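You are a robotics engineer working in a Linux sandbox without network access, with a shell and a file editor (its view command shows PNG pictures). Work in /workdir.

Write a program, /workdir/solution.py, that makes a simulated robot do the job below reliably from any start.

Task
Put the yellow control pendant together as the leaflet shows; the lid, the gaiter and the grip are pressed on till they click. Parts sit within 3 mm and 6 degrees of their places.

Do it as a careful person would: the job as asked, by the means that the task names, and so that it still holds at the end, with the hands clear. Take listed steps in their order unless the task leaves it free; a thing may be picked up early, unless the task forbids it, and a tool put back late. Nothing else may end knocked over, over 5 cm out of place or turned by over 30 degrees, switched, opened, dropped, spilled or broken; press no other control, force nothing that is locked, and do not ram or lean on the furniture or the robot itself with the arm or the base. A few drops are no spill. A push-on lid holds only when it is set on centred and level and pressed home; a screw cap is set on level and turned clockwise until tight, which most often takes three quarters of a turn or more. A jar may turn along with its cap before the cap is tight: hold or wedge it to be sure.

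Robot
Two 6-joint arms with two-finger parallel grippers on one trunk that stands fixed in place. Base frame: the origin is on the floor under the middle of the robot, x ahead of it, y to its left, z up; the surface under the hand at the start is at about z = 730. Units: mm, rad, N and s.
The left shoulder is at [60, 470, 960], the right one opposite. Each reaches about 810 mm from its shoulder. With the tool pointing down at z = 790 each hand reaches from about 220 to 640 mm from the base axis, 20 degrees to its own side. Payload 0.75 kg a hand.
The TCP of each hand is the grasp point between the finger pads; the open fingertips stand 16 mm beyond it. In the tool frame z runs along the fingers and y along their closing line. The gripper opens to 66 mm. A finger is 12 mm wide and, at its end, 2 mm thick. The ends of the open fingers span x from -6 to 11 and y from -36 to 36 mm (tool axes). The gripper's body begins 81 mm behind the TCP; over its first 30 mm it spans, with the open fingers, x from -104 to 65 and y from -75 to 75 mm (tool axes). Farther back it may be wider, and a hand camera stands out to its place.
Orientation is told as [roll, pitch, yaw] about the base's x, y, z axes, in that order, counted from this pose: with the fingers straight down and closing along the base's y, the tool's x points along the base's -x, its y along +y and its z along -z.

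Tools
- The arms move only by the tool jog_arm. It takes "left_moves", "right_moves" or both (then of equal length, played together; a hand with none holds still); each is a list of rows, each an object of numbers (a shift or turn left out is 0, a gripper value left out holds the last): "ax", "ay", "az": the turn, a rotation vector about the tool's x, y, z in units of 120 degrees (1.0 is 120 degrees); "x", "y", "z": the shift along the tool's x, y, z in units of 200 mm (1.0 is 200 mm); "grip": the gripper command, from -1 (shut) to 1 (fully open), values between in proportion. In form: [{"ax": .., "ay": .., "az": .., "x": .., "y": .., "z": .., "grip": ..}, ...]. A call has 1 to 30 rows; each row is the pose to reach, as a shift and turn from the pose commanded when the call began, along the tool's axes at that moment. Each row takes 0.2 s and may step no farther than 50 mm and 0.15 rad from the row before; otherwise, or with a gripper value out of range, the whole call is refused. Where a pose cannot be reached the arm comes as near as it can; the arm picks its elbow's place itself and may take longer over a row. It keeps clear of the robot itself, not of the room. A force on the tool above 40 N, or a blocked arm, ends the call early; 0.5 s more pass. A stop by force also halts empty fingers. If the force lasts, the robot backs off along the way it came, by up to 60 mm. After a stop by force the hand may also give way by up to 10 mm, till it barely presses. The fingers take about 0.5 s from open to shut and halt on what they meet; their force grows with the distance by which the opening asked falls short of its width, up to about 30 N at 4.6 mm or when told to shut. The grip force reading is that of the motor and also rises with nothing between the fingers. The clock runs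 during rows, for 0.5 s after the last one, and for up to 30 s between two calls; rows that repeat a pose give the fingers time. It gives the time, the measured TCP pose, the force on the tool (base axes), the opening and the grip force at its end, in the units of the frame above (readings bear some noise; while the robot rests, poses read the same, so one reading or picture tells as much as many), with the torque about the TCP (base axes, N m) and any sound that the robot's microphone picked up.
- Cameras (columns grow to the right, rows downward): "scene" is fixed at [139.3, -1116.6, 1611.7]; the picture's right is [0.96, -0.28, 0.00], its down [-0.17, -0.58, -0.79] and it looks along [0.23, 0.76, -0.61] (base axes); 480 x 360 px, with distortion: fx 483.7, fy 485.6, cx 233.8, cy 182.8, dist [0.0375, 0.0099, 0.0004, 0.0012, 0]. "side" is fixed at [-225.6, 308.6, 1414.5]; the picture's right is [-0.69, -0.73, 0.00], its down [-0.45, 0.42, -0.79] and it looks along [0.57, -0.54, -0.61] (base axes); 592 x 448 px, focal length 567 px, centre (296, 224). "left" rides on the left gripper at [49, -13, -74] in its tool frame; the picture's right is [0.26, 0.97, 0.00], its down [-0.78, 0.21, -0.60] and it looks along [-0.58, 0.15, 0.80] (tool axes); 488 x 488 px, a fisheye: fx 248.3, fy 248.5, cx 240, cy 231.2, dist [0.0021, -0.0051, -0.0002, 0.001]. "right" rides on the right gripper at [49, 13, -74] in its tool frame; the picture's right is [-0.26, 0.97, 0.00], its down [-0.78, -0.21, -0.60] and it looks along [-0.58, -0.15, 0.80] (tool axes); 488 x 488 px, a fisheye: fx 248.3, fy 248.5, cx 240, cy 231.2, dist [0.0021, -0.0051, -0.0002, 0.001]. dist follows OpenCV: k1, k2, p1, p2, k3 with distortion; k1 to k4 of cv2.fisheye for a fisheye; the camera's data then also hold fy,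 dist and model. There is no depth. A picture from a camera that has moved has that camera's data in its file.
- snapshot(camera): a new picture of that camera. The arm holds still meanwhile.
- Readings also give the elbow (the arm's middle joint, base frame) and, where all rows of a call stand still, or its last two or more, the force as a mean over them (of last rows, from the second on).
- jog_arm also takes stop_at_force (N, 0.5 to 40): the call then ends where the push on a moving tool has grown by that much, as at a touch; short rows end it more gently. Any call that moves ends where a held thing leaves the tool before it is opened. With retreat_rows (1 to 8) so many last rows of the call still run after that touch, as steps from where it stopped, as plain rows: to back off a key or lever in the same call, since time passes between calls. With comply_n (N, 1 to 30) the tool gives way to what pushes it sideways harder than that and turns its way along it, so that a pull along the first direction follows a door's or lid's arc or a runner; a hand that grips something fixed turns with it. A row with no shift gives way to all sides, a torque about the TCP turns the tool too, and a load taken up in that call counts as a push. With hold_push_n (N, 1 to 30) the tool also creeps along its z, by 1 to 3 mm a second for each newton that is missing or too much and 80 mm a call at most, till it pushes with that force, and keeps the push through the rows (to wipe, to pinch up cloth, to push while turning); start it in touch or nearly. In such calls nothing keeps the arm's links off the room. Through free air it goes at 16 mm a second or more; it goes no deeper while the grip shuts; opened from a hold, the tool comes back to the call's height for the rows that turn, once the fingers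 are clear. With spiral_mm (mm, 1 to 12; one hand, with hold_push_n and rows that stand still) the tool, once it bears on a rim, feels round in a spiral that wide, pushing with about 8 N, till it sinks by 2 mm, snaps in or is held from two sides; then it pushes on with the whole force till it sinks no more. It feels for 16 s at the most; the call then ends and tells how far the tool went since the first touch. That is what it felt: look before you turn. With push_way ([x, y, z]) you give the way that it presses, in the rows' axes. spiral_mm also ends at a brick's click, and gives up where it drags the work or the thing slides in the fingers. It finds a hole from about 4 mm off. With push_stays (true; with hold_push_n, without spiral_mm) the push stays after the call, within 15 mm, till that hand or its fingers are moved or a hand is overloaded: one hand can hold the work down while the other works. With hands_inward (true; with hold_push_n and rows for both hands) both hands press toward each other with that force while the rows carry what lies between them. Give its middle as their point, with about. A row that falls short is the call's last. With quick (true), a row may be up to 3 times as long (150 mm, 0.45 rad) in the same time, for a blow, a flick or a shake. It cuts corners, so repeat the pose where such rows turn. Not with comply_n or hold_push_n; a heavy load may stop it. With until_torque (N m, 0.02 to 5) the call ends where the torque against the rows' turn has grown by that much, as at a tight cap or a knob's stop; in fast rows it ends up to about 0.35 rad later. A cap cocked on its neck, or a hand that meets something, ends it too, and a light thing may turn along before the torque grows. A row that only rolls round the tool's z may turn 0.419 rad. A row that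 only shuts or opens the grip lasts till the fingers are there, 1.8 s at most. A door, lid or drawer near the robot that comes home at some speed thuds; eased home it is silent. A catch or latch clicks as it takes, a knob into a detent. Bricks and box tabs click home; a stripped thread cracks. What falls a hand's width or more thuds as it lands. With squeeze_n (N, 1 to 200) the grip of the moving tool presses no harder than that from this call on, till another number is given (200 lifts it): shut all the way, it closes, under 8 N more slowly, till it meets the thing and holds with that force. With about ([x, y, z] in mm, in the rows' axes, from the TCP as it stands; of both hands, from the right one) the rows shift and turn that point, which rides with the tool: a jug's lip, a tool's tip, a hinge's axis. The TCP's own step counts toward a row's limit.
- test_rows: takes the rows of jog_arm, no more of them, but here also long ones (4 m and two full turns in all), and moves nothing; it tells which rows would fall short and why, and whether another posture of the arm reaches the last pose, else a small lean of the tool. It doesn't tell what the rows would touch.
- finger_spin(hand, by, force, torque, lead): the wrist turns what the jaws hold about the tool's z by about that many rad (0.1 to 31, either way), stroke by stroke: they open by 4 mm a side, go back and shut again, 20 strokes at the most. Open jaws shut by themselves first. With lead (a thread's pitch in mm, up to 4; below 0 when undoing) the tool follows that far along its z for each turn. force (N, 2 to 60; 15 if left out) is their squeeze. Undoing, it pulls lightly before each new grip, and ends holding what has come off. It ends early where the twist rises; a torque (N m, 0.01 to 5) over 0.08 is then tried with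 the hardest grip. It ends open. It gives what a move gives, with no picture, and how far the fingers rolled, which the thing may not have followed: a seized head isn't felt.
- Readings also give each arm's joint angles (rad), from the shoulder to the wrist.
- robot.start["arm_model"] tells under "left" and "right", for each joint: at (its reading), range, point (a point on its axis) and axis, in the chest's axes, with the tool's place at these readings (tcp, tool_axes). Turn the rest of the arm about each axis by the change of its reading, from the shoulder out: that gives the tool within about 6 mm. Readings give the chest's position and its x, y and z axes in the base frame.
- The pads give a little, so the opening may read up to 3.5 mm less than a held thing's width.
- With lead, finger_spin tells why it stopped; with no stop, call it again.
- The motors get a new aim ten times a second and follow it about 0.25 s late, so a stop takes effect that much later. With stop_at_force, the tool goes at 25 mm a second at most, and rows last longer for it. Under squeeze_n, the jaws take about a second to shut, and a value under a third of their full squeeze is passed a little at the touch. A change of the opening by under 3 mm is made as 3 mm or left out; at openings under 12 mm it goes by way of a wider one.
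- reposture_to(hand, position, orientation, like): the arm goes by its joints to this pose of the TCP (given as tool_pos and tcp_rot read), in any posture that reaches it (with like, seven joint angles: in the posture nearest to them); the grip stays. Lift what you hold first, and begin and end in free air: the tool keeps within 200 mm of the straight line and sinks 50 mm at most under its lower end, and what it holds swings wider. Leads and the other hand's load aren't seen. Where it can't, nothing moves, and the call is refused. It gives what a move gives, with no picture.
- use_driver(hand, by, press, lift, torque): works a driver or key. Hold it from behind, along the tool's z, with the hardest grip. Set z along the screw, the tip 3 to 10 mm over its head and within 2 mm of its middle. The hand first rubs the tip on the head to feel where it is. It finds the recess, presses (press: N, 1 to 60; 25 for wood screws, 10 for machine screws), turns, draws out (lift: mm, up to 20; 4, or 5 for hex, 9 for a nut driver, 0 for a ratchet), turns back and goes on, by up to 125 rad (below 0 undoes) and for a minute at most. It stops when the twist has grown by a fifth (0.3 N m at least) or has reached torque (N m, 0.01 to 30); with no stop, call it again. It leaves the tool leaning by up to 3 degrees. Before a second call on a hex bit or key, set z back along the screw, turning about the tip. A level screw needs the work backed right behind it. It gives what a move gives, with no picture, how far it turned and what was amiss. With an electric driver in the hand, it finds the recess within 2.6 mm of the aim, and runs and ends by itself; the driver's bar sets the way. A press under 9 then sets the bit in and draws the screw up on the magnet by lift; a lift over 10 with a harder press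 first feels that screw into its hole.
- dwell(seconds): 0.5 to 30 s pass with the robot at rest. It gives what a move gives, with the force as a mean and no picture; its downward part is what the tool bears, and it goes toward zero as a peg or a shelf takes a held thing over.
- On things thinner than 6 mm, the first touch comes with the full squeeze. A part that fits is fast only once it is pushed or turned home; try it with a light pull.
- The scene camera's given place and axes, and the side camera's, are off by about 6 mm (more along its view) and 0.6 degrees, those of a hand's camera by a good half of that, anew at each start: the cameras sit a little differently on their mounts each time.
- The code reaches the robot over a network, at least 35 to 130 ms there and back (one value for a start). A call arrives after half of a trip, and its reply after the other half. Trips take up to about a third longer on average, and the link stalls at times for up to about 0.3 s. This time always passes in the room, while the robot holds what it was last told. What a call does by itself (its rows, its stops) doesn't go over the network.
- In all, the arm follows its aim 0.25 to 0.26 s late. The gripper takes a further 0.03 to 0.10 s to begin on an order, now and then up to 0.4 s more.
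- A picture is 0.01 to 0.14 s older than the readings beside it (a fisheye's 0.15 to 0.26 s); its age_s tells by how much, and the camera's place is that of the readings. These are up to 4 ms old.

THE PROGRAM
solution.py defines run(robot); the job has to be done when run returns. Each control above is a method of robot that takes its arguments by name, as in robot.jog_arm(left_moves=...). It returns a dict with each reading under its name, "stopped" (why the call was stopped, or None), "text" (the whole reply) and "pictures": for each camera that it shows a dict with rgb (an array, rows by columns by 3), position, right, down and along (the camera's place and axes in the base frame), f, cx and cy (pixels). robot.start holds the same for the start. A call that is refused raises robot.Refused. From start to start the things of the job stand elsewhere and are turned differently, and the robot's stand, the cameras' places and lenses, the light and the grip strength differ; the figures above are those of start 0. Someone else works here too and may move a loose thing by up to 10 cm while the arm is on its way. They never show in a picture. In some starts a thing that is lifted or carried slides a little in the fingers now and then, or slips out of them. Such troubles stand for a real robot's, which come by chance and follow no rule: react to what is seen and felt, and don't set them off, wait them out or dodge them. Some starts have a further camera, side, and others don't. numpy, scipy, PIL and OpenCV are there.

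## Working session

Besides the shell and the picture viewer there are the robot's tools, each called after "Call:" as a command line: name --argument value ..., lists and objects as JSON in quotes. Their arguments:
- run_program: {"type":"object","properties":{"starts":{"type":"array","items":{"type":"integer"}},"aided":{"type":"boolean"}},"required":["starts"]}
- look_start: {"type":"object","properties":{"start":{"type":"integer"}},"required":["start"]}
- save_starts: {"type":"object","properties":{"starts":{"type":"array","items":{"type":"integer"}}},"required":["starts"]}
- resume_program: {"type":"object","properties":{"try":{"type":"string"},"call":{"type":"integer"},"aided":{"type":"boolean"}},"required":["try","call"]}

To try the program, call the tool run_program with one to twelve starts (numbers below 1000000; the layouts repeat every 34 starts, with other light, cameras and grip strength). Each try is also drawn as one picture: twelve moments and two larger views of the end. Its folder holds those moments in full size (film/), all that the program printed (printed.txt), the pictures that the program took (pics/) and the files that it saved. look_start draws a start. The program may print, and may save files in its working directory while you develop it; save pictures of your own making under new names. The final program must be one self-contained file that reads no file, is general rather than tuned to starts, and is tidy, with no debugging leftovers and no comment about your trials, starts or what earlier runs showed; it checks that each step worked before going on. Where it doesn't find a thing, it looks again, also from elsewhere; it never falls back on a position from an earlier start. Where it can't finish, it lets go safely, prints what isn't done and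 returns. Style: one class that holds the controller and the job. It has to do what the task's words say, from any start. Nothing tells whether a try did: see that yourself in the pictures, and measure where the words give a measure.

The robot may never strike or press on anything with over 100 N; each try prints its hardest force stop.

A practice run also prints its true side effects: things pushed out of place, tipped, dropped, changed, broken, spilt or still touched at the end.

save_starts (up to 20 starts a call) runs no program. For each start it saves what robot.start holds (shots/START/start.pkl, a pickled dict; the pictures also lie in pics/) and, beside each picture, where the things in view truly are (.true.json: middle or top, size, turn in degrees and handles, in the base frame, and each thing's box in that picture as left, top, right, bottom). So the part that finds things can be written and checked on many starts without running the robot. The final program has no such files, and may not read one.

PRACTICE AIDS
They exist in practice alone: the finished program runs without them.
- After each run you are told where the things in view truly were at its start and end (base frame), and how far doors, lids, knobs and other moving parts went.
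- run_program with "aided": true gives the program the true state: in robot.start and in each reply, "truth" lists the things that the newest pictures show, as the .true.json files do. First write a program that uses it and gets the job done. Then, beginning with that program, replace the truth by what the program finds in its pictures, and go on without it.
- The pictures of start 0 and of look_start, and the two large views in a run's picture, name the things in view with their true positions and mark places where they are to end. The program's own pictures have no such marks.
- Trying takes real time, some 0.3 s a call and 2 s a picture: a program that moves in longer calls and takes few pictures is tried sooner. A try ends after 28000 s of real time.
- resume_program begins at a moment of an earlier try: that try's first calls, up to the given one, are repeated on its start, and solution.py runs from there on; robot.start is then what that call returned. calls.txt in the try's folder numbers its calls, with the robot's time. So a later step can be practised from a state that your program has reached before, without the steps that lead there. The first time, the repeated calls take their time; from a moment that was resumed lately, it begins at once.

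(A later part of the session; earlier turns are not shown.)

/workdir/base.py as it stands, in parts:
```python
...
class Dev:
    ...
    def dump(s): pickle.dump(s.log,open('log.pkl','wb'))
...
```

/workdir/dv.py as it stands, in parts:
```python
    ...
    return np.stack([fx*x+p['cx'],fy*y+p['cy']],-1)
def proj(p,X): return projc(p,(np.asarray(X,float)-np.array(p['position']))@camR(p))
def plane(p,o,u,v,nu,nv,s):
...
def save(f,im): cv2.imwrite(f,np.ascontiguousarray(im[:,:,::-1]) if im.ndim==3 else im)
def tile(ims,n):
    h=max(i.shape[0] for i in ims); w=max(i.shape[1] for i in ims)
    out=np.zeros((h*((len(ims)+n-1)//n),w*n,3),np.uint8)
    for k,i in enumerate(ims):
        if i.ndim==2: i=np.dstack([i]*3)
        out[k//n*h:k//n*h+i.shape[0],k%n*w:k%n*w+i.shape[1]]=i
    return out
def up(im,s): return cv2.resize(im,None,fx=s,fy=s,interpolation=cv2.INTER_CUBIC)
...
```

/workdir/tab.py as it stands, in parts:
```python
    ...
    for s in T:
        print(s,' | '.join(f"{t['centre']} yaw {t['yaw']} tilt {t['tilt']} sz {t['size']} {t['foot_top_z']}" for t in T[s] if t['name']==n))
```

View /workdir/v/a.png

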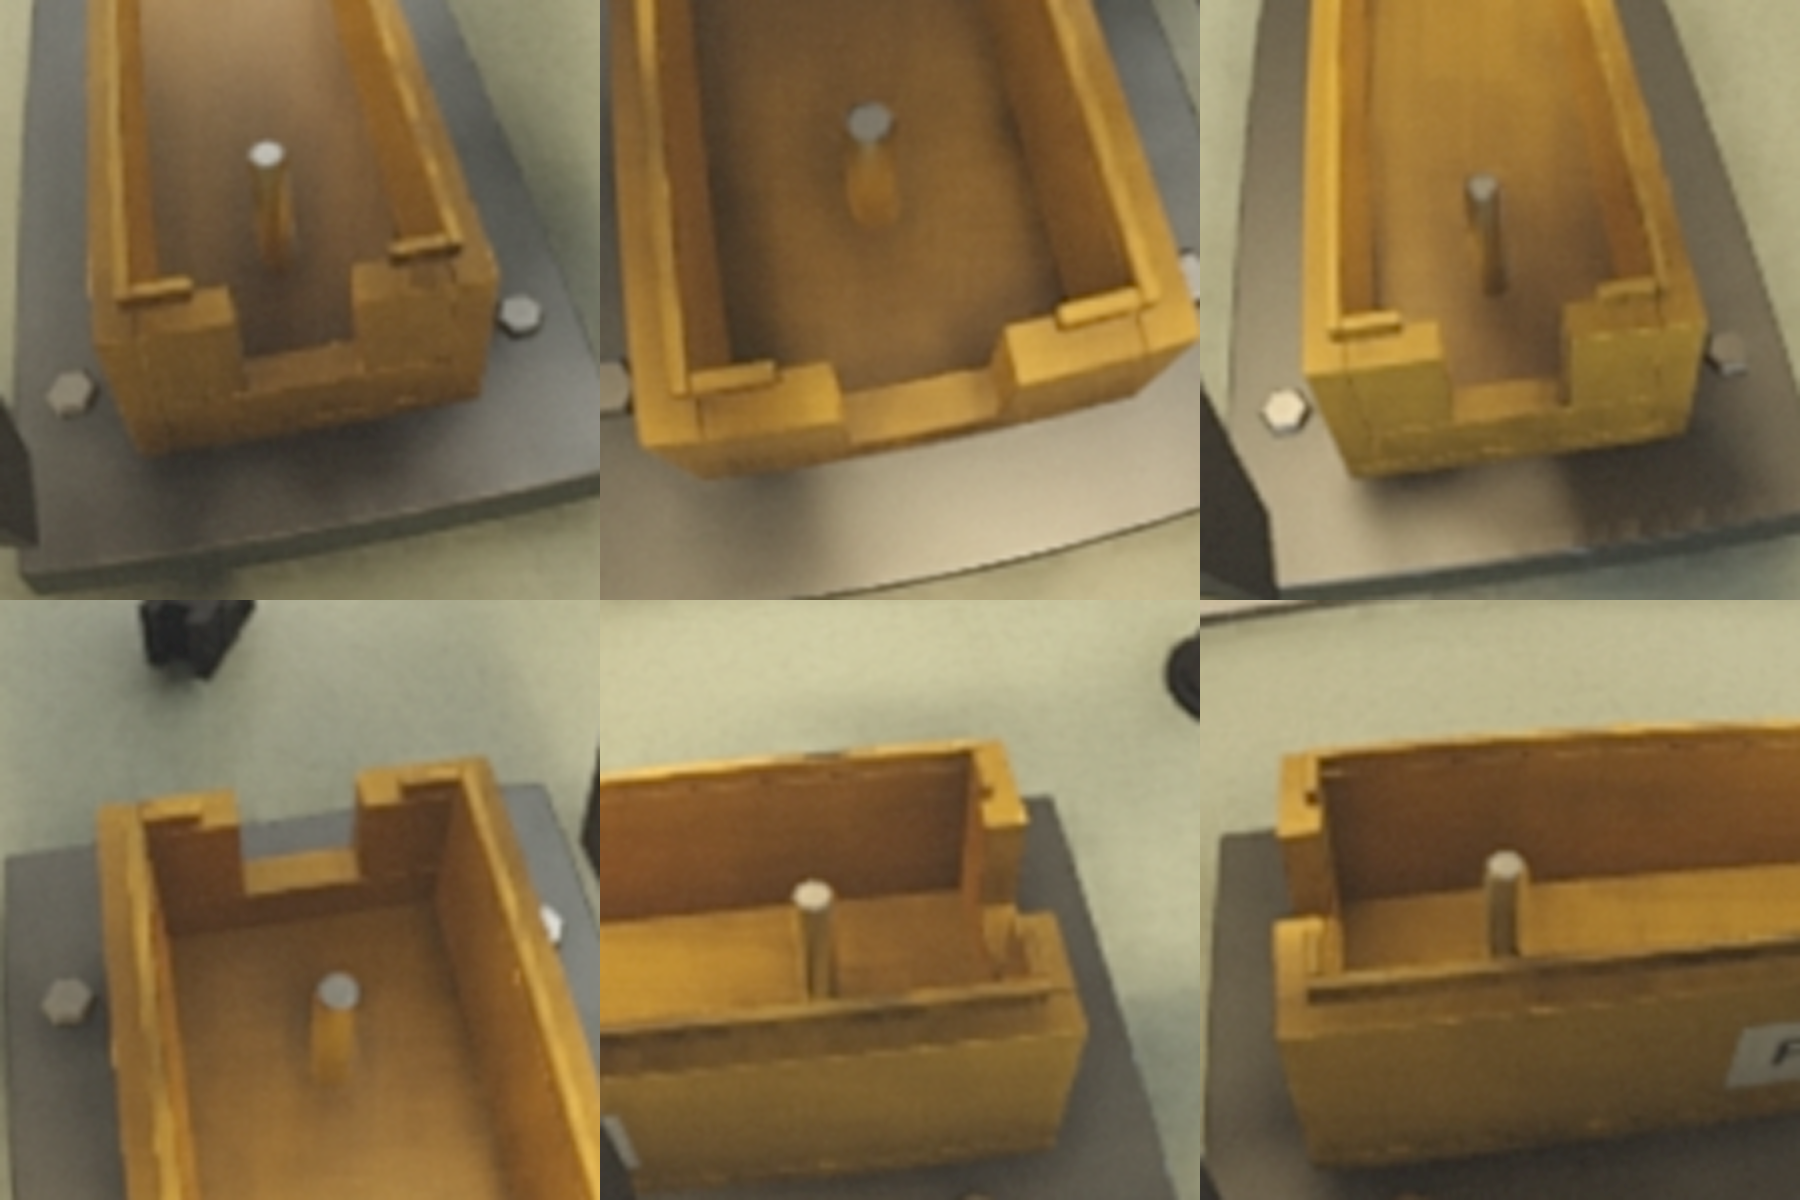

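```bash
cd /workdir; mkdir -p src; cat > src/a_geom.py <<'E'
import time

import cv2
import numpy as np
from scipy import ndimage
from scipy.optimize import least_squares
from scipy.spatial import ConvexHull
from scipy.spatial.transform import Rotation

# ---------------------------------------------------------------- geometry

UP = np.array([0.0, 0.0, 1.0])
TOOL_DOWN = np.diag([-1.0, 1.0, -1.0])


def unit(v):
    v = np.asarray(v, float)
    return v / (np.linalg.norm(v, axis=-1, keepdims=True) + 1e-12)


def norm(v):
    return float(np.linalg.norm(v))


def turn(vector):
    """Rotation matrix of a rotation vector."""
    return cv2.Rodrigues(np.asarray(vector, float).reshape(3))[0]


def turn_vector(matrix):
    return Rotation.from_matrix(matrix[:3, :3]).as_rotvec()


def frame(place=(0, 0, 0), axes=None, yaw=None):
    """A pose as a 4 x 4 matrix."""
    pose = np.eye(4)
    pose[:3, 3] = place
    if axes is not None:
        pose[:3, :3] = axes
    if yaw is not None:
        pose[:3, :3] = turn(UP * yaw) @ pose[:3, :3]
    return pose


def inverse(pose):
    return frame(-pose[:3, :3].T @ pose[:3, 3], pose[:3, :3].T)


def apply(pose, points):
    return np.asarray(points, float) @ pose[:3, :3].T + pose[:3, 3]


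def step(change):
    """The pose of a shift and a turn, given as six numbers."""
    return frame(change[:3], turn(change[3:]))


def gap(start, end):
    """The shift and turn from one pose to another, in the first one's axes."""
    between = inverse(start) @ end
    return np.r_[between[:3, 3], turn_vector(between)]


def shifted(pose, by):
    return frame(by) @ pose


def heading(pose):
    return float(np.arctan2(pose[1, 0], pose[0, 0]))


def lean(pose):
    return float(np.arccos(np.clip(abs(pose[2, 2]), 0, 1)))


def wrap(angle, period=2 * np.pi):
    return (angle + period / 2) % period - period / 2


# ---------------------------------------------------------------- shapes


def tube_span(origin, rays, x, y, radius, slope=0.0):
    """Where rays enter and leave an upright cone whose radius is radius + slope * z."""
    ox, oy, r = origin[0] - x, origin[1] - y, radius + slope * origin[2]
    a = rays[:, 0] ** 2 + rays[:, 1] ** 2 - (slope * rays[:, 2]) ** 2
    a = np.where(np.abs(a) < 1e-9, 1e-9, a)
    b = ox * rays[:, 0] + oy * rays[:, 1] - r * slope * rays[:, 2]
    square = b * b - a * (ox * ox + oy * oy - r * r)
    root = np.sqrt(np.maximum(square, 0))
    first, second = (-b - root) / a, (-b + root) / a
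    widening = slope * rays[:, 2] > 0
    enter = np.where(a > 0, first, np.where(widening, first, -1e9))
    leave = np.where(a > 0, second, np.where(widening, 1e9, second))
    return np.where((square < 0) & (a > 0), 1e9, enter), leave


def circle(x, y, z, radius, spacing):
    angle = np.linspace(0, 2 * np.pi, max(16, int(2 * np.pi * radius / spacing)), endpoint=False)
    c, s = np.cos(angle), np.sin(angle)
    return np.c_[x + radius * c, y + radius * s, z + 0 * c], np.c_[-s, c, 0 * c]


def line(start, end, spacing):
    count = max(1, int(round(norm(end - start) / spacing)))
    share = (np.arange(count) + 0.5) / count
    return start + share[:, None] * (end - start), np.tile(unit(end - start), (count, 1))


class Solid:
    """A convex body of one colour with upright round holes through it."""

    def __init__(self, colour, corners, holes):
        self.colour, self.corners, self.holes = colour, np.asarray(corners, float), holes
        self.low, self.high = self.corners.min(0), self.corners.max(0)
        self.middle = (self.low + self.high) / 2
        self.radius = norm(self.high - self.middle)

    def hit(self, origin, rays):
        """Distance and surface normal where each ray meets the body."""
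        enter, leave, normal = self.span(origin, rays)
        for x, y, radius in self.holes:
            first, last = tube_span(origin, rays, x, y, radius)
            through = (first <= enter) & (enter < last)
            enter = np.where(through, last, enter)
            wall = origin + rays[through] * last[through, None]
            normal[through] = unit(np.c_[x - wall[:, 0], y - wall[:, 1], 0 * wall[:, 0]])
        return np.where((enter < leave) & (enter > 0), enter, np.inf), normal

    def edges(self, eye, spacing):
        """Pairs of points and tangents along all edges and outlines."""
        rims = [circle(x, y, z, r, spacing) for x, y, r in self.holes for z in (self.low[2], self.high[2])]
        return rims + self.outer_edges(eye, spacing)


class Hull(Solid):
    """The convex hull of some corners."""

    def __init__(self, colour, corners, holes=()):
        super().__init__(colour, corners, holes)
        hull = ConvexHull(self.corners)
        self.planes = np.unique(hull.equations.round(6), axis=0)
        self.sides = {tuple(sorted(np.delete(face, k)))
                      for i, face in enumerate(hull.simplices) for k, j in enumerate(hull.neighbors[i])
                      if hull.equations[i, :3] @ hull.equations[j, :3] < 0.9999}

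    def span(self, origin, rays):
        rate = rays @ self.planes[:, :3].T
        rate[rate == 0] = 1e-12
        reach = -(self.planes[:, :3] @ origin + self.planes[:, 3]) / rate
        entries = np.where(rate < 0, reach, -np.inf)
        return entries.max(1), np.where(rate > 0, reach, np.inf).min(1), self.planes[entries.argmax(1), :3]

    def outer_edges(self, eye, spacing):
        return [line(self.corners[i], self.corners[j], spacing) for i, j in self.sides]


def box(colour, xs, ys, zs, holes=()):
    return Hull(colour, [(x, y, z) for x in xs for y in ys for z in zs], holes)


class Round(Solid):
    """An upright cylinder or cone, with a bore if one is given."""

    def __init__(self, colour, radii, zs, x=0.0, y=0.0, bore=0.0):
        self.x, self.y, self.zs, self.radii = x, y, zs, np.broadcast_to(radii, 2)
        rings = [circle(x, y, z, r, r)[0] for z, r in zip(zs, self.radii)]
        super().__init__(colour, np.vstack(rings), [(x, y, bore)] if bore else [])
        self.slope = (self.radii[1] - self.radii[0]) / (zs[1] - zs[0])

    def span(self, origin, rays):
        side, leave = tube_span(origin, rays, self.x, self.y, self.radii[0] - self.slope * self.zs[0], self.slope)
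        ends = (np.array(self.zs)[:, None] - origin[2]) / (rays[:, 2] + 1e-12)
        outward = unit((origin + rays * side[:, None] - [self.x, self.y, 0]) * [1, 1, 0])
        normal = np.where((side > ends.min(0))[:, None], unit(outward - self.slope * UP), -np.sign(rays[:, 2:]) * UP)
        return np.maximum(side, ends.min(0)), np.minimum(leave, ends.max(0)), normal

    def outer_edges(self, eye, spacing):
        found = [circle(self.x, self.y, z, r, spacing) for z, r in zip(self.zs, self.radii)]
        away = np.hypot(eye[0] - self.x, eye[1] - self.y)
        radius = self.radii[0] + self.slope * (eye[2] - self.zs[0])
        if abs(radius) < away:
            for sign in (-1, 1):
                angle = np.arctan2(eye[1] - self.y, eye[0] - self.x) + sign * np.arccos(radius / away)
                ends = [np.array([self.x + r * np.cos(angle), self.y + r * np.sin(angle), z])
                        for z, r in zip(self.zs, self.radii)]
                found.append(line(*ends, spacing))
        return found


def cast(scene, origin, rays):
    """Depth, colour number and normal of what each ray meets first in a list of (solids, pose)."""
    depth, colour, normal = np.full(len(rays), np.inf), np.zeros(len(rays), int), np.tile(UP, (len(rays), 1))
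    for solids, pose in scene:
        start, ways = apply(inverse(pose), origin), rays @ pose[:3, :3]
        for solid in solids:
            toward = solid.middle - start
            near = np.flatnonzero((ways @ toward) ** 2 > toward @ toward - solid.radius ** 2)
            if len(near):
                reach, facing = solid.hit(start, ways[near])
                closer = reach < depth[near] - 1e-3
                near = near[closer]
                depth[near], colour[near], normal[near] = reach[closer], solid.colour, facing[closer] @ pose[:3, :3].T
    return depth, colour, normal
E
python3 -c "
from dv import *
L=pickle.load(open('runs/005_start9/log.pkl','rb'))
def c(i,x,y):
    im=L[i]['pic']['rgb'][::-1,::-1]; return im[y-1:y+2,x-1:x+2].reshape(-1,3).mean(0).round()
for n,a in dict(table=(3,240,230),tableshade=(18,250,330),plate=(3,260,445),plate2=(4,230,335),ytop=(14,185,385),yin=(6,200,230),yout=(18,170,150),yfloor=(5,150,385),black=(17,265,380),finger=(17,100,280),red=(33,240,300),damper=(24,245,305),key=(26,230,382),keybase=(27,240,325),collar=(35,255,428),green=(39,340,400),white=(39,228,400),blue=(53,250,339),wood=(53,245,400),lid=(46,200,330)).items(): print(n,c(*a))
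"
```

```text
table [162. 158. 118.]
tableshade [56. 59. 49.]
plate [177. 162. 128.]
plate2 [47. 40. 31.]
ytop [153. 107.  39.]
yin [82. 48. 22.]
yout [78. 54. 24.]
yfloor [164. 117.  45.]
black [48. 42. 34.]
finger [31. 30. 26.]
red [109.  39.  31.]
damper [45. 28. 24.]
key [160. 147. 119.]
keybase [73. 69. 63.]
collar [239. 222. 186.]
green [48. 60. 34.]
white [181. 164. 132.]
blue [71. 63. 40.]
wood [142.  99.  52.]
lid [130.  89.  26.]
```

```bash
cd /workdir; cat > src/c_vision.py <<'E'
# ---------------------------------------------------------------- pictures


def tone(rgb):
    """Lightness, redness and yellowness on a log scale."""
    log = np.log(np.asarray(rgb, np.float32) + 10)
    r, g, b = log[..., 0], log[..., 1], log[..., 2]
    return np.stack([(r + g + b) / 3, r - g, g - b], -1)


TONES = tone(np.array(PALETTE))
TONE_WEIGHT = np.array([0.45, 1.3, 1.0])


class Picture:
    """A camera's picture with its lens and its pose in the base frame."""

    def __init__(self, data):
        self.rgb = np.asarray(data["rgb"], np.float32)
        self.focal = np.array([data["f"], data.get("fy", data["f"])])
        self.centre = np.array([data["cx"], data["cy"]])
        self.fisheye = data.get("model") == "fisheye"
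        self.dist = np.array(data.get("dist", np.zeros(5)), float)
        axes = np.array([data["right"], data["down"], data["along"]], float).T
        self.pose = frame(data["position"], Rotation.from_matrix(axes).as_matrix())
        self.hidden = np.zeros(self.rgb.shape[:2], np.uint8)

    def pixels(self, points):
        """Pixels of points given in the camera's frame."""
        x, y, z = np.moveaxis(points, -1, 0)
        if self.fisheye:
            radius = np.hypot(x, y) + 1e-9
            angle = np.arctan2(radius, z)
            scale = angle * np.polyval(np.r_[self.dist[::-1], 1], angle ** 2) / radius
            return np.stack([x * scale, y * scale], -1) * self.focal + self.centre
        x, y = x / np.maximum(z, 1e-3), y / np.maximum(z, 1e-3)
        k1, k2, p1, p2, k3 = self.dist
        r2 = np.minimum(x * x + y * y, 4)
        scale = 1 + r2 * (k1 + r2 * (k2 + r2 * k3))
        bent = [x * scale + 2 * p1 * x * y + p2 * (r2 + 2 * x * x), y * scale + p1 * (r2 + 2 * y * y) + 2 * p2 * x * y]
        return np.stack(bent, -1) * self.focal + self.centre

    def project(self, points):
        return self.pixels(apply(inverse(self.pose), points))

    def rays(self, pixels):
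        """Unit directions of pixels, in the base frame."""
        flat = (np.asarray(pixels, float) - self.centre) / self.focal
        if self.fisheye:
            radius = np.linalg.norm(flat, axis=-1, keepdims=True) + 1e-9
            angle = radius
            for _ in range(3):
                angle = radius / np.polyval(np.r_[self.dist[::-1], 1], angle ** 2)
            ways = np.concatenate([flat / radius * np.sin(angle), np.cos(angle)], -1)
        else:
            ways = np.concatenate([flat, np.ones_like(flat[..., :1])], -1)
            for _ in range(3):
                ways[..., :2] += flat - (self.pixels(ways) - self.centre) / self.focal
        return unit(ways) @ self.pose[:3, :3].T

    def sample(self, pixels, image=None):
        """Interpolated values at an array of pixels."""
        image = self.rgb if image is None else image
        grid = pixels.astype(np.float32).reshape(len(pixels), -1, 2)
        values = cv2.remap(image, grid, None, cv2.INTER_LINEAR, borderMode=cv2.BORDER_REPLICATE)
        return values.reshape(pixels.shape[:-1] + image.shape[2:])

    def shows(self, pixels):
        """Whether pixels lie in the picture and clear of the hand."""
        inside = np.all((pixels > 3) & (pixels < np.array(self.rgb.shape[1::-1]) - 4), -1)
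        if self.fisheye:
            inside &= np.linalg.norm((pixels - self.centre) / self.focal, axis=-1) < LENS_RIM
        spots = np.where(inside[..., None], pixels, 0).round().astype(int)
        return inside & (self.hidden[spots[..., 1], spots[..., 0]] == 0)


class Outline:
    """The edges of a shape that a picture should show, and where it does show them."""

    def __init__(self, picture, solids, pose, scene=(), spacing=3.0):
        eye = picture.pose[:3, 3]
        local_eye = apply(inverse(pose), eye)
        parts = []
        for solid in solids:
            pitch = spacing * max(norm(solid.middle - local_eye), 60) / picture.focal[0]
            parts += solid.edges(local_eye, pitch)
        points, tangents = (np.vstack(part) for part in zip(*parts))
        world = apply(pose, points)
        pixels = picture.project(world)
        along = picture.project(apply(pose, points + 0.1 * tangents)) - pixels
        distance = np.linalg.norm(world - eye, axis=1)
        keep = picture.shows(pixels) & (np.linalg.norm(along, axis=1) > 0.025 * picture.focal[0] / distance)
        scene = [(solids, pose), *scene]
        keep[keep] = cast(scene, eye, unit(world[keep] - eye))[0] > distance[keep] - 0.25
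        points, pixels, across = points[keep], pixels[keep], unit(along[keep])[:, ::-1] * [1, -1]
        sides = np.vstack([pixels - 0.9 * across, pixels + 0.9 * across])
        _, colour, normal = cast(scene, eye, picture.rays(sides))
        tones = TONES[colour] + np.outer(normal[:, 2].clip(0, 1) - 1, [0.45, 0, 0])
        (colour_a, colour_b), (tone_a, tone_b) = np.split(colour, 2), np.split(tones, 2)
        contrast = (tone_b - tone_a) * TONE_WEIGHT
        crease = colour_a == colour_b
        keep = (np.linalg.norm(contrast, axis=1) > 0.1) & ~(crease & (colour_a != YELLOW) & (colour_a != GREY))
        keep &= (colour_a != UNKNOWN) & (colour_b != UNKNOWN)
        self.picture, self.points, self.pixels, self.across = picture, points[keep], pixels[keep], across[keep]
        self.contrast, self.colours = contrast[keep], np.c_[colour_a, colour_b][keep]
        self.trust = np.where(crease, 0.4, 1.0)[keep] * EDGE_TRUST[self.colours].min(1)
        self.found, self.weight = self.pixels, self.trust

    def search(self, pose, reach):
        """Look across each edge, up to reach pixels from where the pose puts it."""
        pixels = self.picture.project(apply(pose, self.points))
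        offsets = np.arange(-2 * round(reach) - 7, 2 * round(reach) + 8) / 2
        spots = pixels[:, None] + offsets[None, :, None] * self.across[:, None]
        along = self.across[:, None, ::-1] * [1, -1]
        profile = sum(self.picture.sample(spots + k * along) for k in (-1, 0, 1)) / 3
        tones = tone(profile) * TONE_WEIGHT
        change = (tones[:, 6:] - tones[:, :-6])[:, 2:-2]
        size = np.linalg.norm(self.contrast, axis=1)
        match = np.einsum("nkc,nc->nk", change, self.contrast / size[:, None])
        match = np.clip(match / np.minimum(size, 0.35)[:, None], 0, None) ** 0.7
        match *= np.clip(np.einsum("nkc,nc->nk", unit(change), unit(self.contrast)), 0, 1)
        match *= self.picture.shows(spots[:, 5:-5])
        best = (match * np.exp(-0.5 * (offsets[5:-5] / reach) ** 2)).argmax(1)
        rows = np.arange(len(best))
        way = unit(profile[rows, best + 8] - profile[rows, best + 2])
        slope = np.einsum("nkc,nc->nk", profile[:, 2:] - profile[:, :-2], way)
        window = best[:, None] + 4 + np.arange(-3, 4)
        peak = window[rows, slope[rows[:, None], window].argmax(1)]
        before, top, after = (slope[rows, peak + k] for k in (-1, 0, 1))
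        fine = np.clip((before - after) / (2 * np.minimum(before + after - 2 * top, -1e-3)), -1, 1)
        self.found = pixels + (offsets[peak + 1] + fine / 2)[:, None] * self.across
        self.quality = np.clip((match[rows, best] - 0.25) / 0.5, 0, 1)
        self.weight = self.trust * self.quality

    def misses(self, pose):
        return np.sum((self.picture.project(apply(pose, self.points)) - self.found) * self.across, 1)

    def agreement(self, pose):
        """The share of the edges that lie where the pose puts them."""
        return float(np.sum(self.weight * (np.abs(self.misses(pose)) < 1.1)) / (self.trust.sum() + 4))


def fit_shape(picture, solids, guess, spread, scene=(), reaches=(6, 4, 2.5, 1.5), start=None):
    """Move a shape till its edges match a picture; spread tells how sure the guess is, in its own axes.

    Gives the pose, the share of edges that agree, and the information matrix.
    """
    spread = np.asarray(spread, float)
    prior = np.diag(spread ** -2.0) if spread.ndim == 1 else spread
    pose, nudges = guess if start is None else start, np.diag([0.02] * 3 + [2e-4] * 3)
    for reach in reaches:
        outline = Outline(picture, solids, pose, scene)
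        if len(outline.points) < 8:
            return guess, 0.0, prior
        outline.search(pose, reach)
        for scale in np.geomspace(reach / 2, max(reach / 5, 0.45), 4):
            miss = outline.misses(pose)
            rates = np.stack([(outline.misses(pose @ step(n)) - miss) / n.sum() for n in nudges], 1)
            weight = outline.weight / (1 + (miss / scale) ** 2) ** 2 / EDGE_NOISE ** 2
            information = rates.T @ (weight[:, None] * rates) + prior
            pose = pose @ step(-np.linalg.solve(information, rates.T @ (weight * miss) + prior @ gap(guess, pose)))
    return pose, outline.agreement(pose), information
E
cat > src/b_pal.py <<'E'
TABLE, PLATE, YELLOW, BLACK, RED, GREY, STEEL, GREEN, WHITE, BLUE, WOOD, GOLD, UNKNOWN = range(13)
PALETTE = [(145, 142, 105), (105, 98, 85), (175, 122, 38), (42, 39, 34), (135, 48, 36), (125, 116, 100),
           (170, 160, 135), (48, 88, 42), (190, 175, 145), (42, 55, 72), (145, 98, 52), (190, 140, 50), (0, 0, 0)]
EDGE_TRUST = np.array([1, 1, 1, 1, 1, 1, 0.6, 1, 1, 1, 1, 0.6, 0])
EDGE_NOISE = 0.9
LENS_RIM = 1.05
E
cat > eng.py <<'E'
import glob
for _f in ['a_geom','b_pal','c_vision']: exec(open(f'/workdir/src/{_f}.py').read())
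import dv,pickle
def draw(pic,items,s=2,scene=(),gam=0.8,box=None):
    im=np.clip(255*(dv.up(pic.rgb,s).clip(0,255)/255.)**gam,0,255).astype(np.uint8)
    for k,(sol,T) in enumerate(items):
        o=Outline(pic,sol,T,[x for j,x in enumerate(items) if j!=k]+list(scene))
        if not len(o.points): continue
        o.search(T,1.5); m=o.misses(T)
        for u,mm,w in zip(o.pixels,m,o.quality):
            cv2.circle(im,(int(round(((u[0]+.5)*s-.5)*8)),int(round(((u[1]+.5)*s-.5)*8))),7,(0,255,0) if abs(mm)<0.8 and w>0.3 else (255,0,255),-1,cv2.LINE_AA,3)
    if box is not None: im=im[box[1]*s:box[3]*s,box[0]*s:box[2]*s]
    return im[::-1,::-1] if pic.fisheye else im
def tpose(t): return frame([t['centre'][0],t['centre'][1],t['foot_top_z'][0]],yaw=np.radians(t['yaw']))
def thing(e,n,i=0): return [t for t in e if t['name']==n][i]
def simple_mask(pic):
    d=(pic.rgb.max(2)<62).astype(np.uint8)
    d=cv2.morphologyEx(d,cv2.MORPH_OPEN,np.ones((5,5)))
    n,l=cv2.connectedComponents(d); m=(l==l[2,2])|(l==l[485,2])|(l==l[485,485])|(l==l[2,485])
    return cv2.dilate(m.astype(np.uint8),np.ones((5,5)))
def multifit(model,par,free,views,rounds=(4,3,2,1.5,1.5),spread=(5,5,5,.1,.1,.1),verbose=True):
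    """views: list of [pic,pose,scene]; fits the poses and the model's free dims."""
    par=dict(par)
    for reach in rounds:
        sol=model(**par); H=np.zeros((len(free),)*2); g=np.zeros(len(free)); ag=[]
        for v in views:
            pic,T,scene=v[:3]
            T,a,inf=fit_shape(pic,sol,T,spread,scene,reaches=(reach,)); v[1]=T; ag.append(a)
            if not free: continue
            o=Outline(pic,sol,T,scene)
            if len(o.points)<8: continue
            o.search(T,reach); m=o.misses(T)
            w=o.weight/(1+(m/max(.5,reach/4))**2)**2
            J=np.stack([(o.misses(T@step(n))-m)/n.sum() for n in np.diag([.02]*3+[2e-4]*3)],1)
            eye=apply(inverse(T),pic.pose[:3,3]); K=[]
            from scipy.spatial import cKDTree
            def allp(sl):
                out=[]
                for s0,s1 in zip(sol,sl):
                    e=s1.edges(eye,0.1); out+= [x[0] for x in e]
                return np.vstack(out)
            P0=allp(sol); t0=cKDTree(P0); q0=P0[t0.query(o.points)[1]]
            def pr(P): return np.sum(pic.project(apply(T,P))*o.across,1)
            for f in free:
                p2=dict(par); p2[f]+=0.25; P1=allp(model(**p2)); q1=P1[cKDTree(P1).query(q0)[1]]
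                K.append((pr(q1)-pr(q0))/0.25)
            K=np.array(K).T; K[np.abs(K)<0.15]=0
            A=J.T@(w[:,None]*J)+np.diag(np.array(spread,float)**-2.)*.8; B=J.T@(w[:,None]*K)
            H+=K.T@(w[:,None]*K)-B.T@np.linalg.solve(A,B); g+=K.T@(w*m)-B.T@np.linalg.solve(A,J.T@(w*m))
        if free:
            d=-np.linalg.solve(H+np.eye(len(free))*1,g); sd=np.sqrt(np.diag(np.linalg.inv(H+np.eye(len(free))*1)))
            for f,x in zip(free,d): par[f]+=float(np.clip(x,-1.5,1.5))
        if verbose: print(reach,'agree %.2f'%np.mean(ag),{f:round(par[f],2) for f in free})
    if free and verbose: print('sd',dict(zip(free,sd.round(2).tolist())))
    return par
E
cat > fit_case.py <<'E'
from eng import *
L=pickle.load(open('runs/005_start9/log.pkl','rb'))
def case(pl=110,pw=48,ph=8,hl=93,hw=27,rim=45,il=87,iw=21,lip=48,lw=23,ll=89,lipend=14,sw=9,sz=28,fl=12,px=62,px2=62,pz=36,pr=3,bx=80,by=38,br=4,bz=11):
    s=[box(PLATE,(-pl,pl),(-pw,pw),(0,ph)),box(YELLOW,(-il,il),(-iw,iw),(ph,fl))]
    for k in(-1,1):
        s+=[box(YELLOW,(-hl,hl),(k*iw,k*hw),(ph,rim)),box(YELLOW,(-ll,ll),(k*iw,k*lw),(rim,lip)),box(YELLOW,(k*il,k*hl),(-iw,iw),(ph,sz)),Round(STEEL,pr,(fl,pz),px if k>0 else -px2)]
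        for j in(-1,1):
            s+=[box(YELLOW,(k*il,k*hl),(j*sw,j*iw),(sz,rim)),box(YELLOW,(k*il,k*ll),(j*lipend,j*iw),(rim,lip)),Round(STEEL,br,(ph,bz),k*bx,j*by)]
    return s
import inspect
par={k:v.default for k,v in inspect.signature(case).parameters.items()}
T0=frame([420,-120,730],yaw=np.radians(-93))
views=[]
if __name__=='__main__':
  ims=[]
  for i in (0,3,6,10,14,16):
    p=Picture(L[i]['pic']); p.hidden=simple_mask(p)
    t=time.time()
    T,a,_=fit_shape(p,case(),T0,(10,10,10,.06,.06,.06),reaches=(16,12,8,6,4,2.5))
    print(i,a,gap(T0,T).round(3),time.time()-t)
    ims.append(draw(p,[(case(),T)],2,box=(60,0,428,340)))
  dv.save('v/a.png',dv.tile(ims,3))
E
python3 fit_case.py
```

```text
0 0.5545756269921733 [-9.724 -6.584  1.326  0.012  0.035 -0.028] 0.20160722732543945
3 0.5601166872118052 [-6.901 -6.62   1.231 -0.032  0.048 -0.03 ] 0.21686935424804688
6 0.46576556040107675 [-0.909  0.175 -0.759 -0.027  0.022 -0.063] 0.16020536422729492
10 0.536502283709857 [-1.8    4.18   5.714  0.019  0.045 -0.038] 0.20628714561462402
14 0.5476234074239437 [-7.878 -2.282 -1.485  0.02   0.041 -0.028] 0.23494243621826172
16 0.520319613019881 [-8.257  3.483  4.046  0.029  0.04  -0.037] 0.18561506271362305
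```

View /workdir/v/a.png

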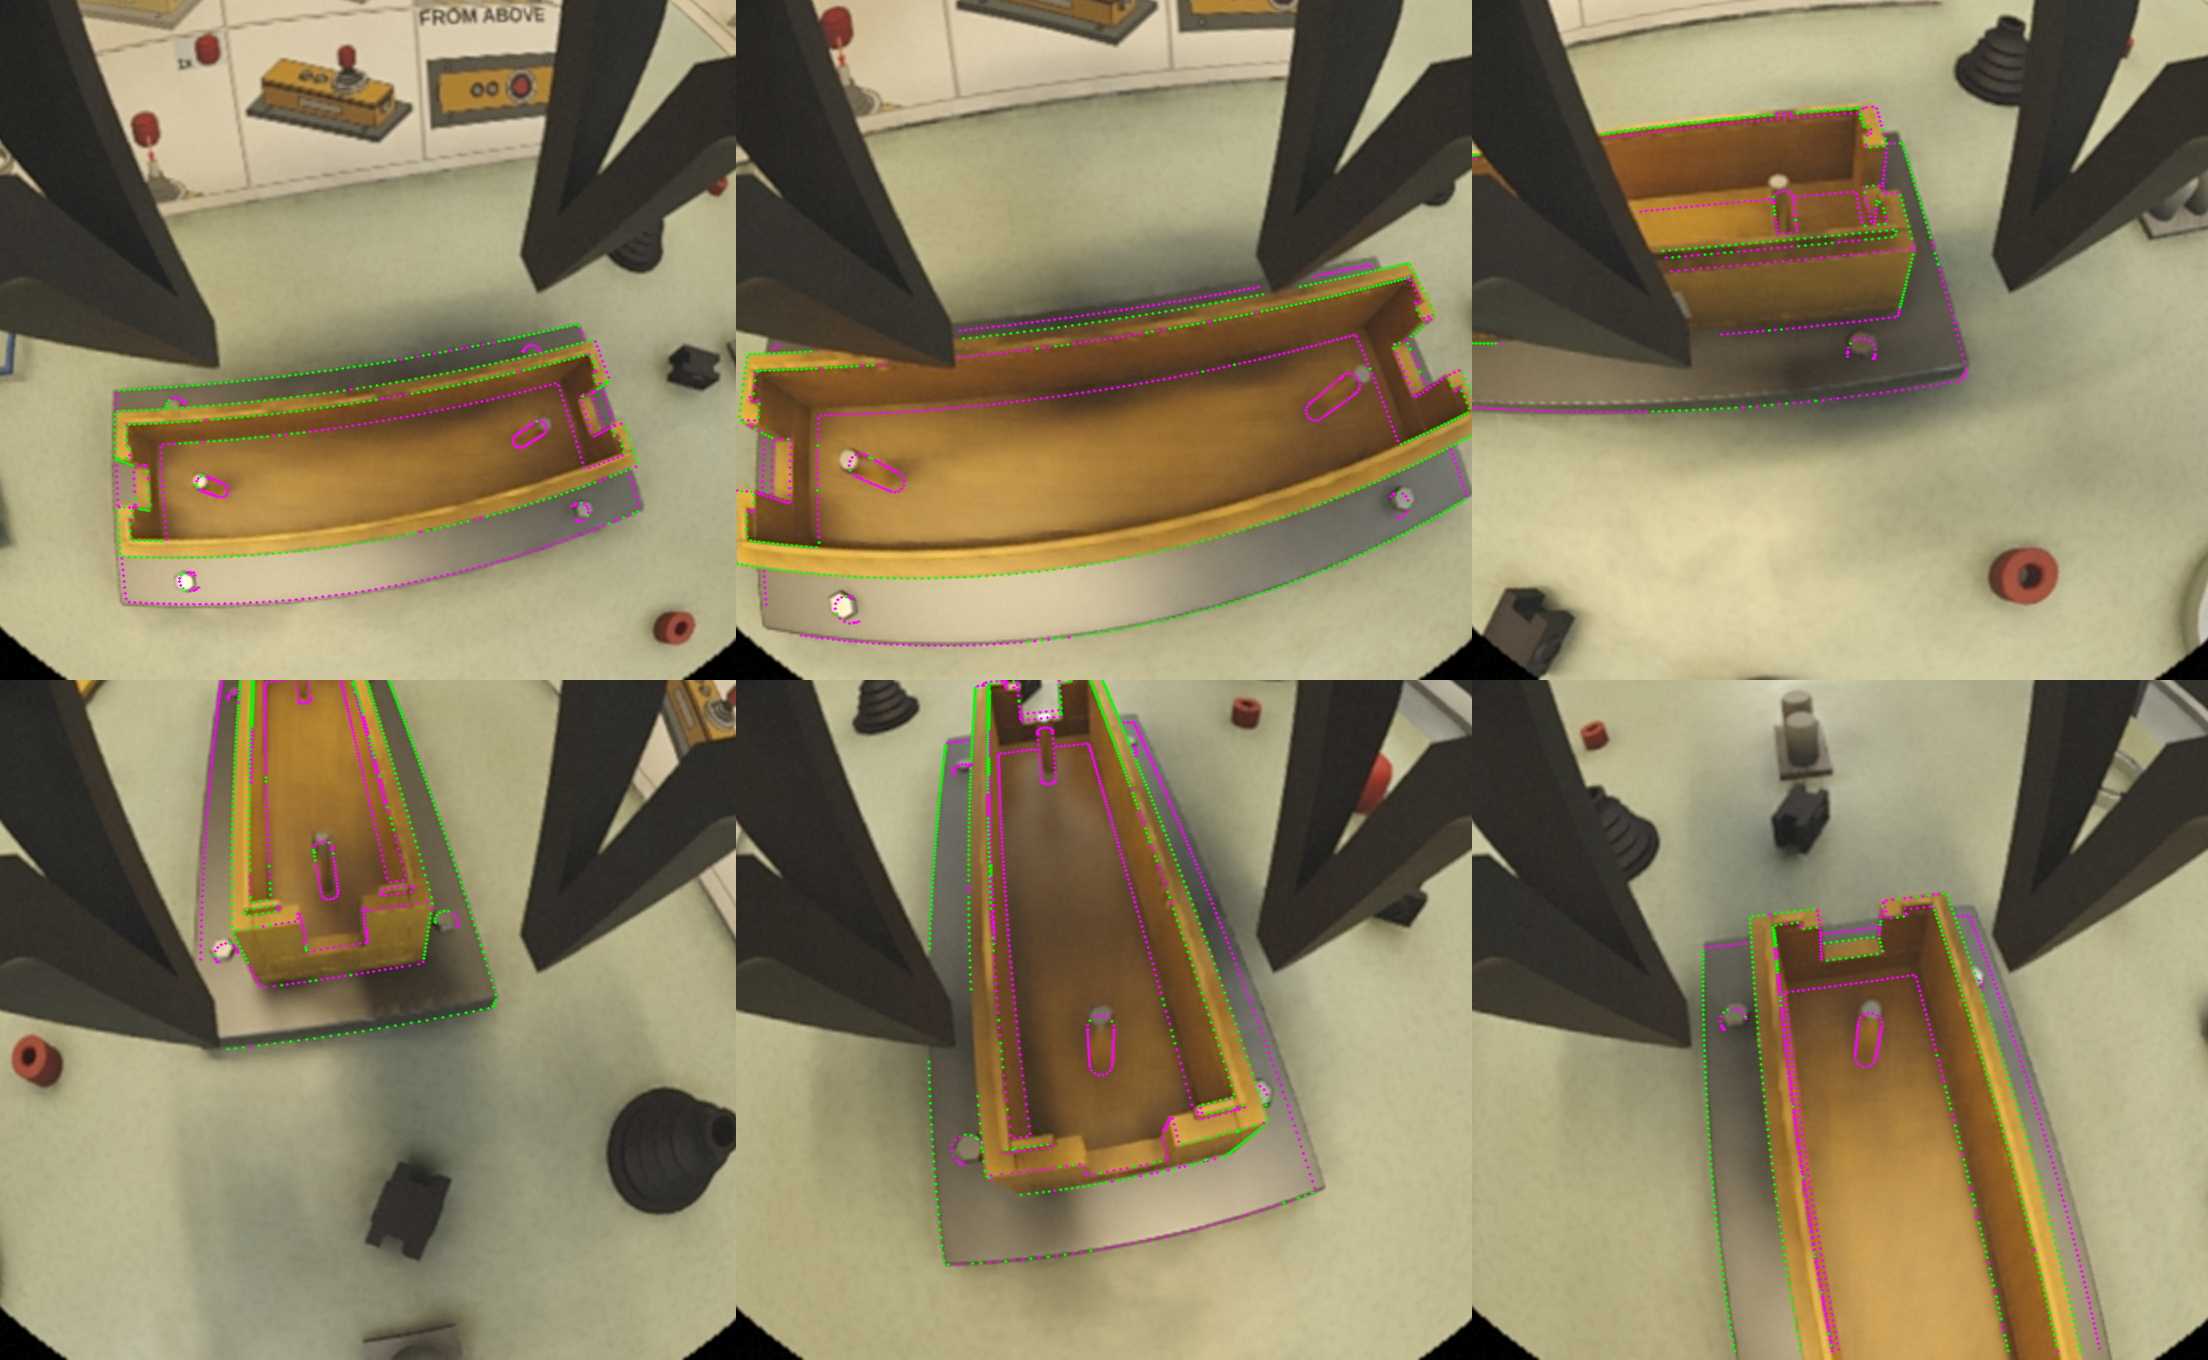

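```bash
cd /workdir; cat > t1.py <<'E'
from fit_case import *
par.update(pz=41,ph=10,fl=14,bz=13,il=86)
for i in range(17):
    p=Picture(L[i]['pic']); p.hidden=simple_mask(p)
    T,a,_=fit_shape(p,case(**par),T0,(10,10,10,.06,.06,.06),reaches=(16,12,8,6,4,2.5))
    views.append([p,T,[]])
free=[k for k in par if k not in('pl','pw')]
par=multifit(case,par,free,views,rounds=(4,4,3,2,2,1.5,1.5,1.5))
pickle.dump((par,[v[1] for v in views]),open('case_fit.pkl','wb'))
ims=[draw(views[i][0],[(case(**par),views[i][1])],2,box=(90,20,400,320)) for i in (0,3,6,10,14,16)]
dv.save('v/a.png',dv.tile(ims,3))
E
time python3 t1.py | tail -4
```

```text
1.5 agree 0.69 {'ph': 9.86, 'hl': 93.04, 'hw': 27.01, 'rim': 42.17, 'il': 87.2, 'iw': 21.37, 'lip': 45.18, 'lw': 23.16, 'll': 88.9, 'lipend': 13.26, 'sw': 8.42, 'sz': 24.25, 'fl': 14.29, 'px': 62.07, 'px2': 62.04, 'pz': 40.47, 'pr': 2.19, 'bx': 80.16, 'by': 37.04, 'br': 3.14, 'bz': 13.05}
1.5 agree 0.69 {'ph': 9.77, 'hl': 93.04, 'hw': 27.01, 'rim': 42.08, 'il': 87.2, 'iw': 21.38, 'lip': 45.08, 'lw': 23.17, 'll': 88.89, 'lipend': 13.26, 'sw': 8.42, 'sz': 24.16, 'fl': 14.21, 'px': 62.06, 'px2': 62.04, 'pz': 40.39, 'pr': 2.19, 'bx': 80.15, 'by': 37.03, 'br': 3.14, 'bz': 12.99}
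1.5 agree 0.69 {'ph': 9.7, 'hl': 93.03, 'hw': 27.02, 'rim': 42.01, 'il': 87.19, 'iw': 21.38, 'lip': 45.0, 'lw': 23.18, 'll': 88.88, 'lipend': 13.26, 'sw': 8.42, 'sz': 24.09, 'fl': 14.15, 'px': 62.05, 'px2': 62.03, 'pz': 40.33, 'pr': 2.19, 'bx': 80.15, 'by': 37.03, 'br': 3.14, 'bz': 12.94}
sd {'ph': 0.24, 'hl': 0.07, 'hw': 0.03, 'rim': 0.22, 'il': 0.09, 'iw': 0.03, 'lip': 0.23, 'lw': 0.12, 'll': 0.12, 'lipend': 0.14, 'sw': 0.05, 'sz': 0.25, 'fl': 0.26, 'px': 0.13, 'px2': 0.13, 'pz': 0.27, 'pr': 0.05, 'bx': 0.1, 'by': 0.07, 'br': 0.06, 'bz': 0.28}
real	1m23.654s
user	1m23.328s
sys	0m0.345s
```

View /workdir/v/a.png

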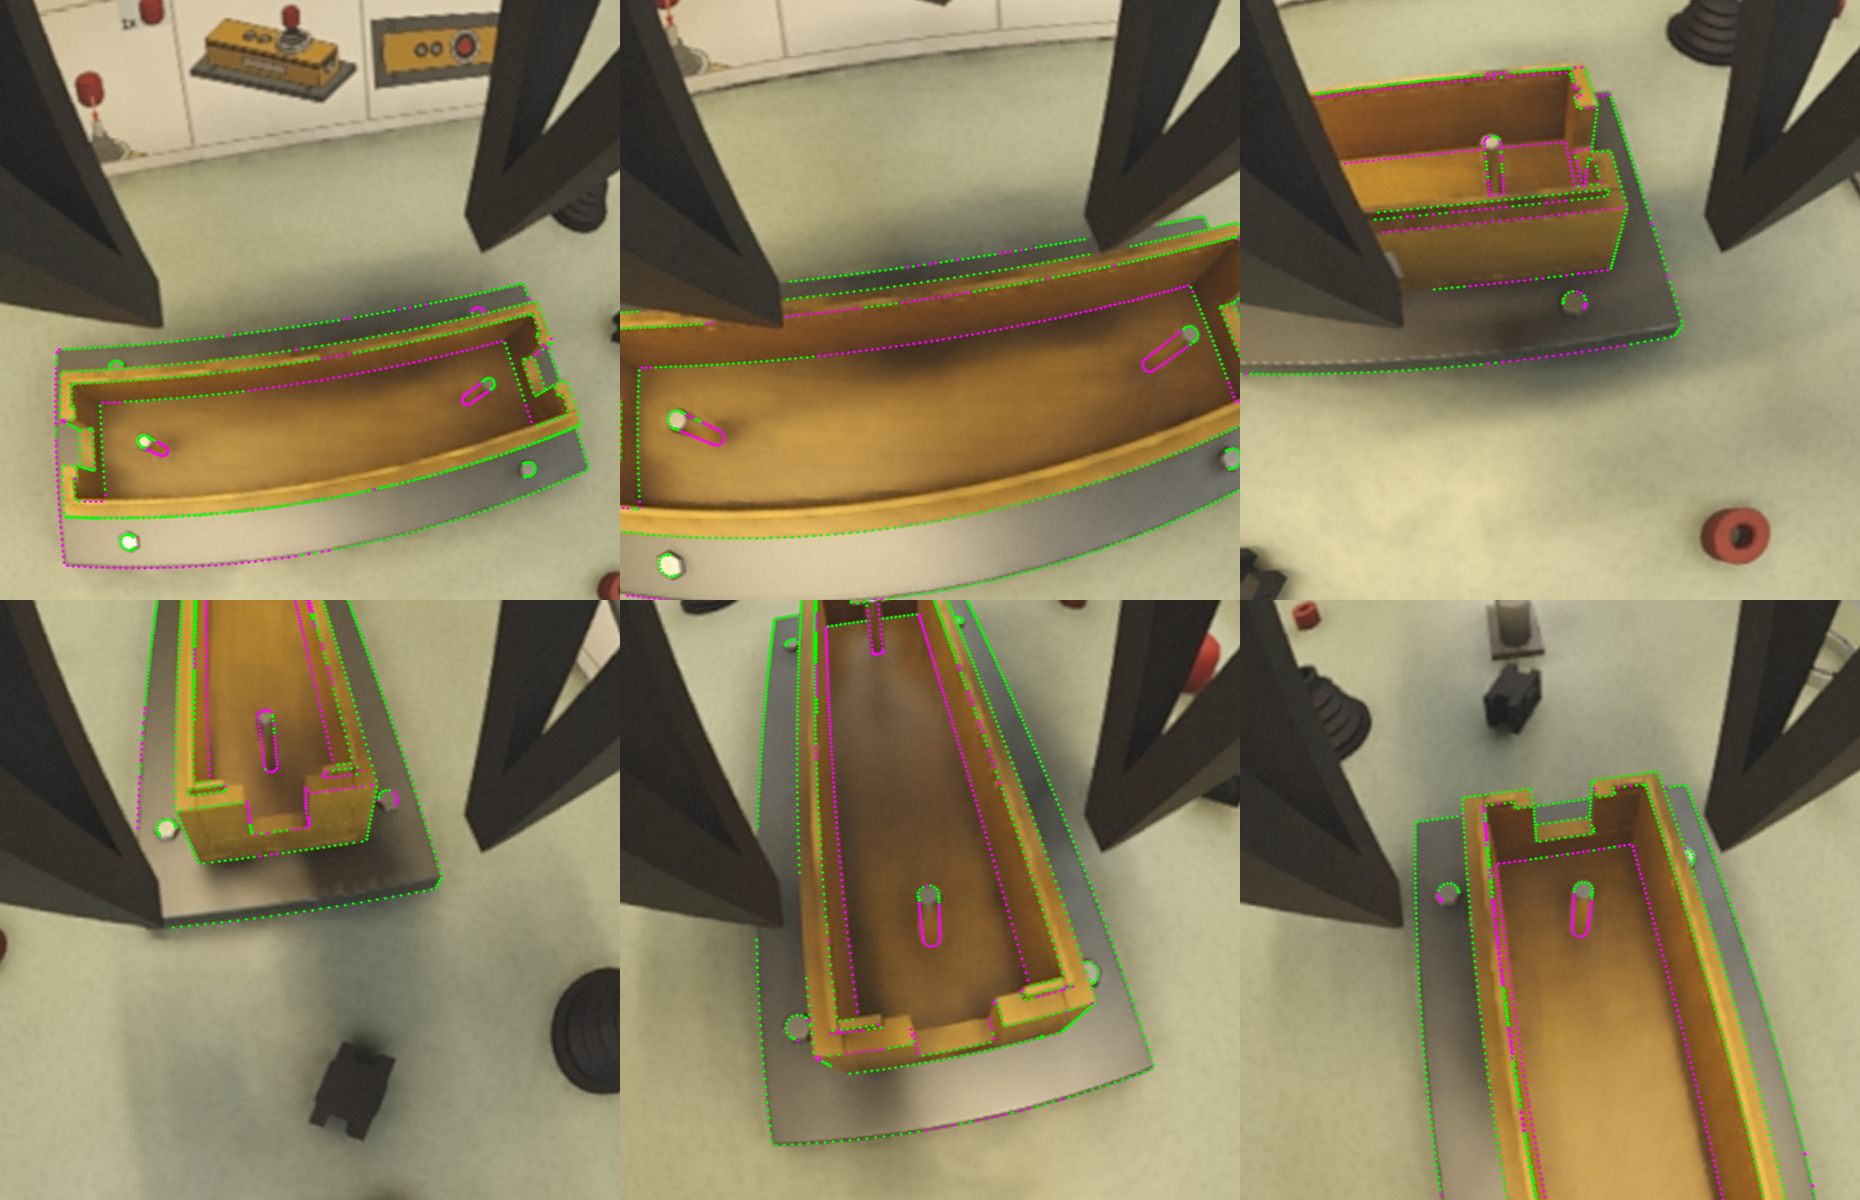

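```bash
cd /workdir; python3 -c "
from dv import *
L=pickle.load(open('runs/005_start9/log.pkl','rb'))
def crop(i,x,y,w=100,s=4,g=0.55):
    im=L[i]['pic']['rgb'][::-1,::-1]
    im=im[max(0,y-w//2):y+w//2,max(0,x-w//2):x+w//2]
    return np.clip(300*(up(im,s)/255.)**g-30,0,255).astype(np.uint8)
ims=[crop(17,265,380),crop(18,242,292),crop(19,242,288),crop(21,237,290),crop(20,265,380),crop(23,300,185,50,8),crop(21,228,172),crop(30,235,305),crop(32,258,375),crop(37,140,140,50,8),crop(36,245,300,133,3),crop(27,240,300,133,3)]
save('v/a.png',tile(ims,4))
"
```

```text
(no output)
```

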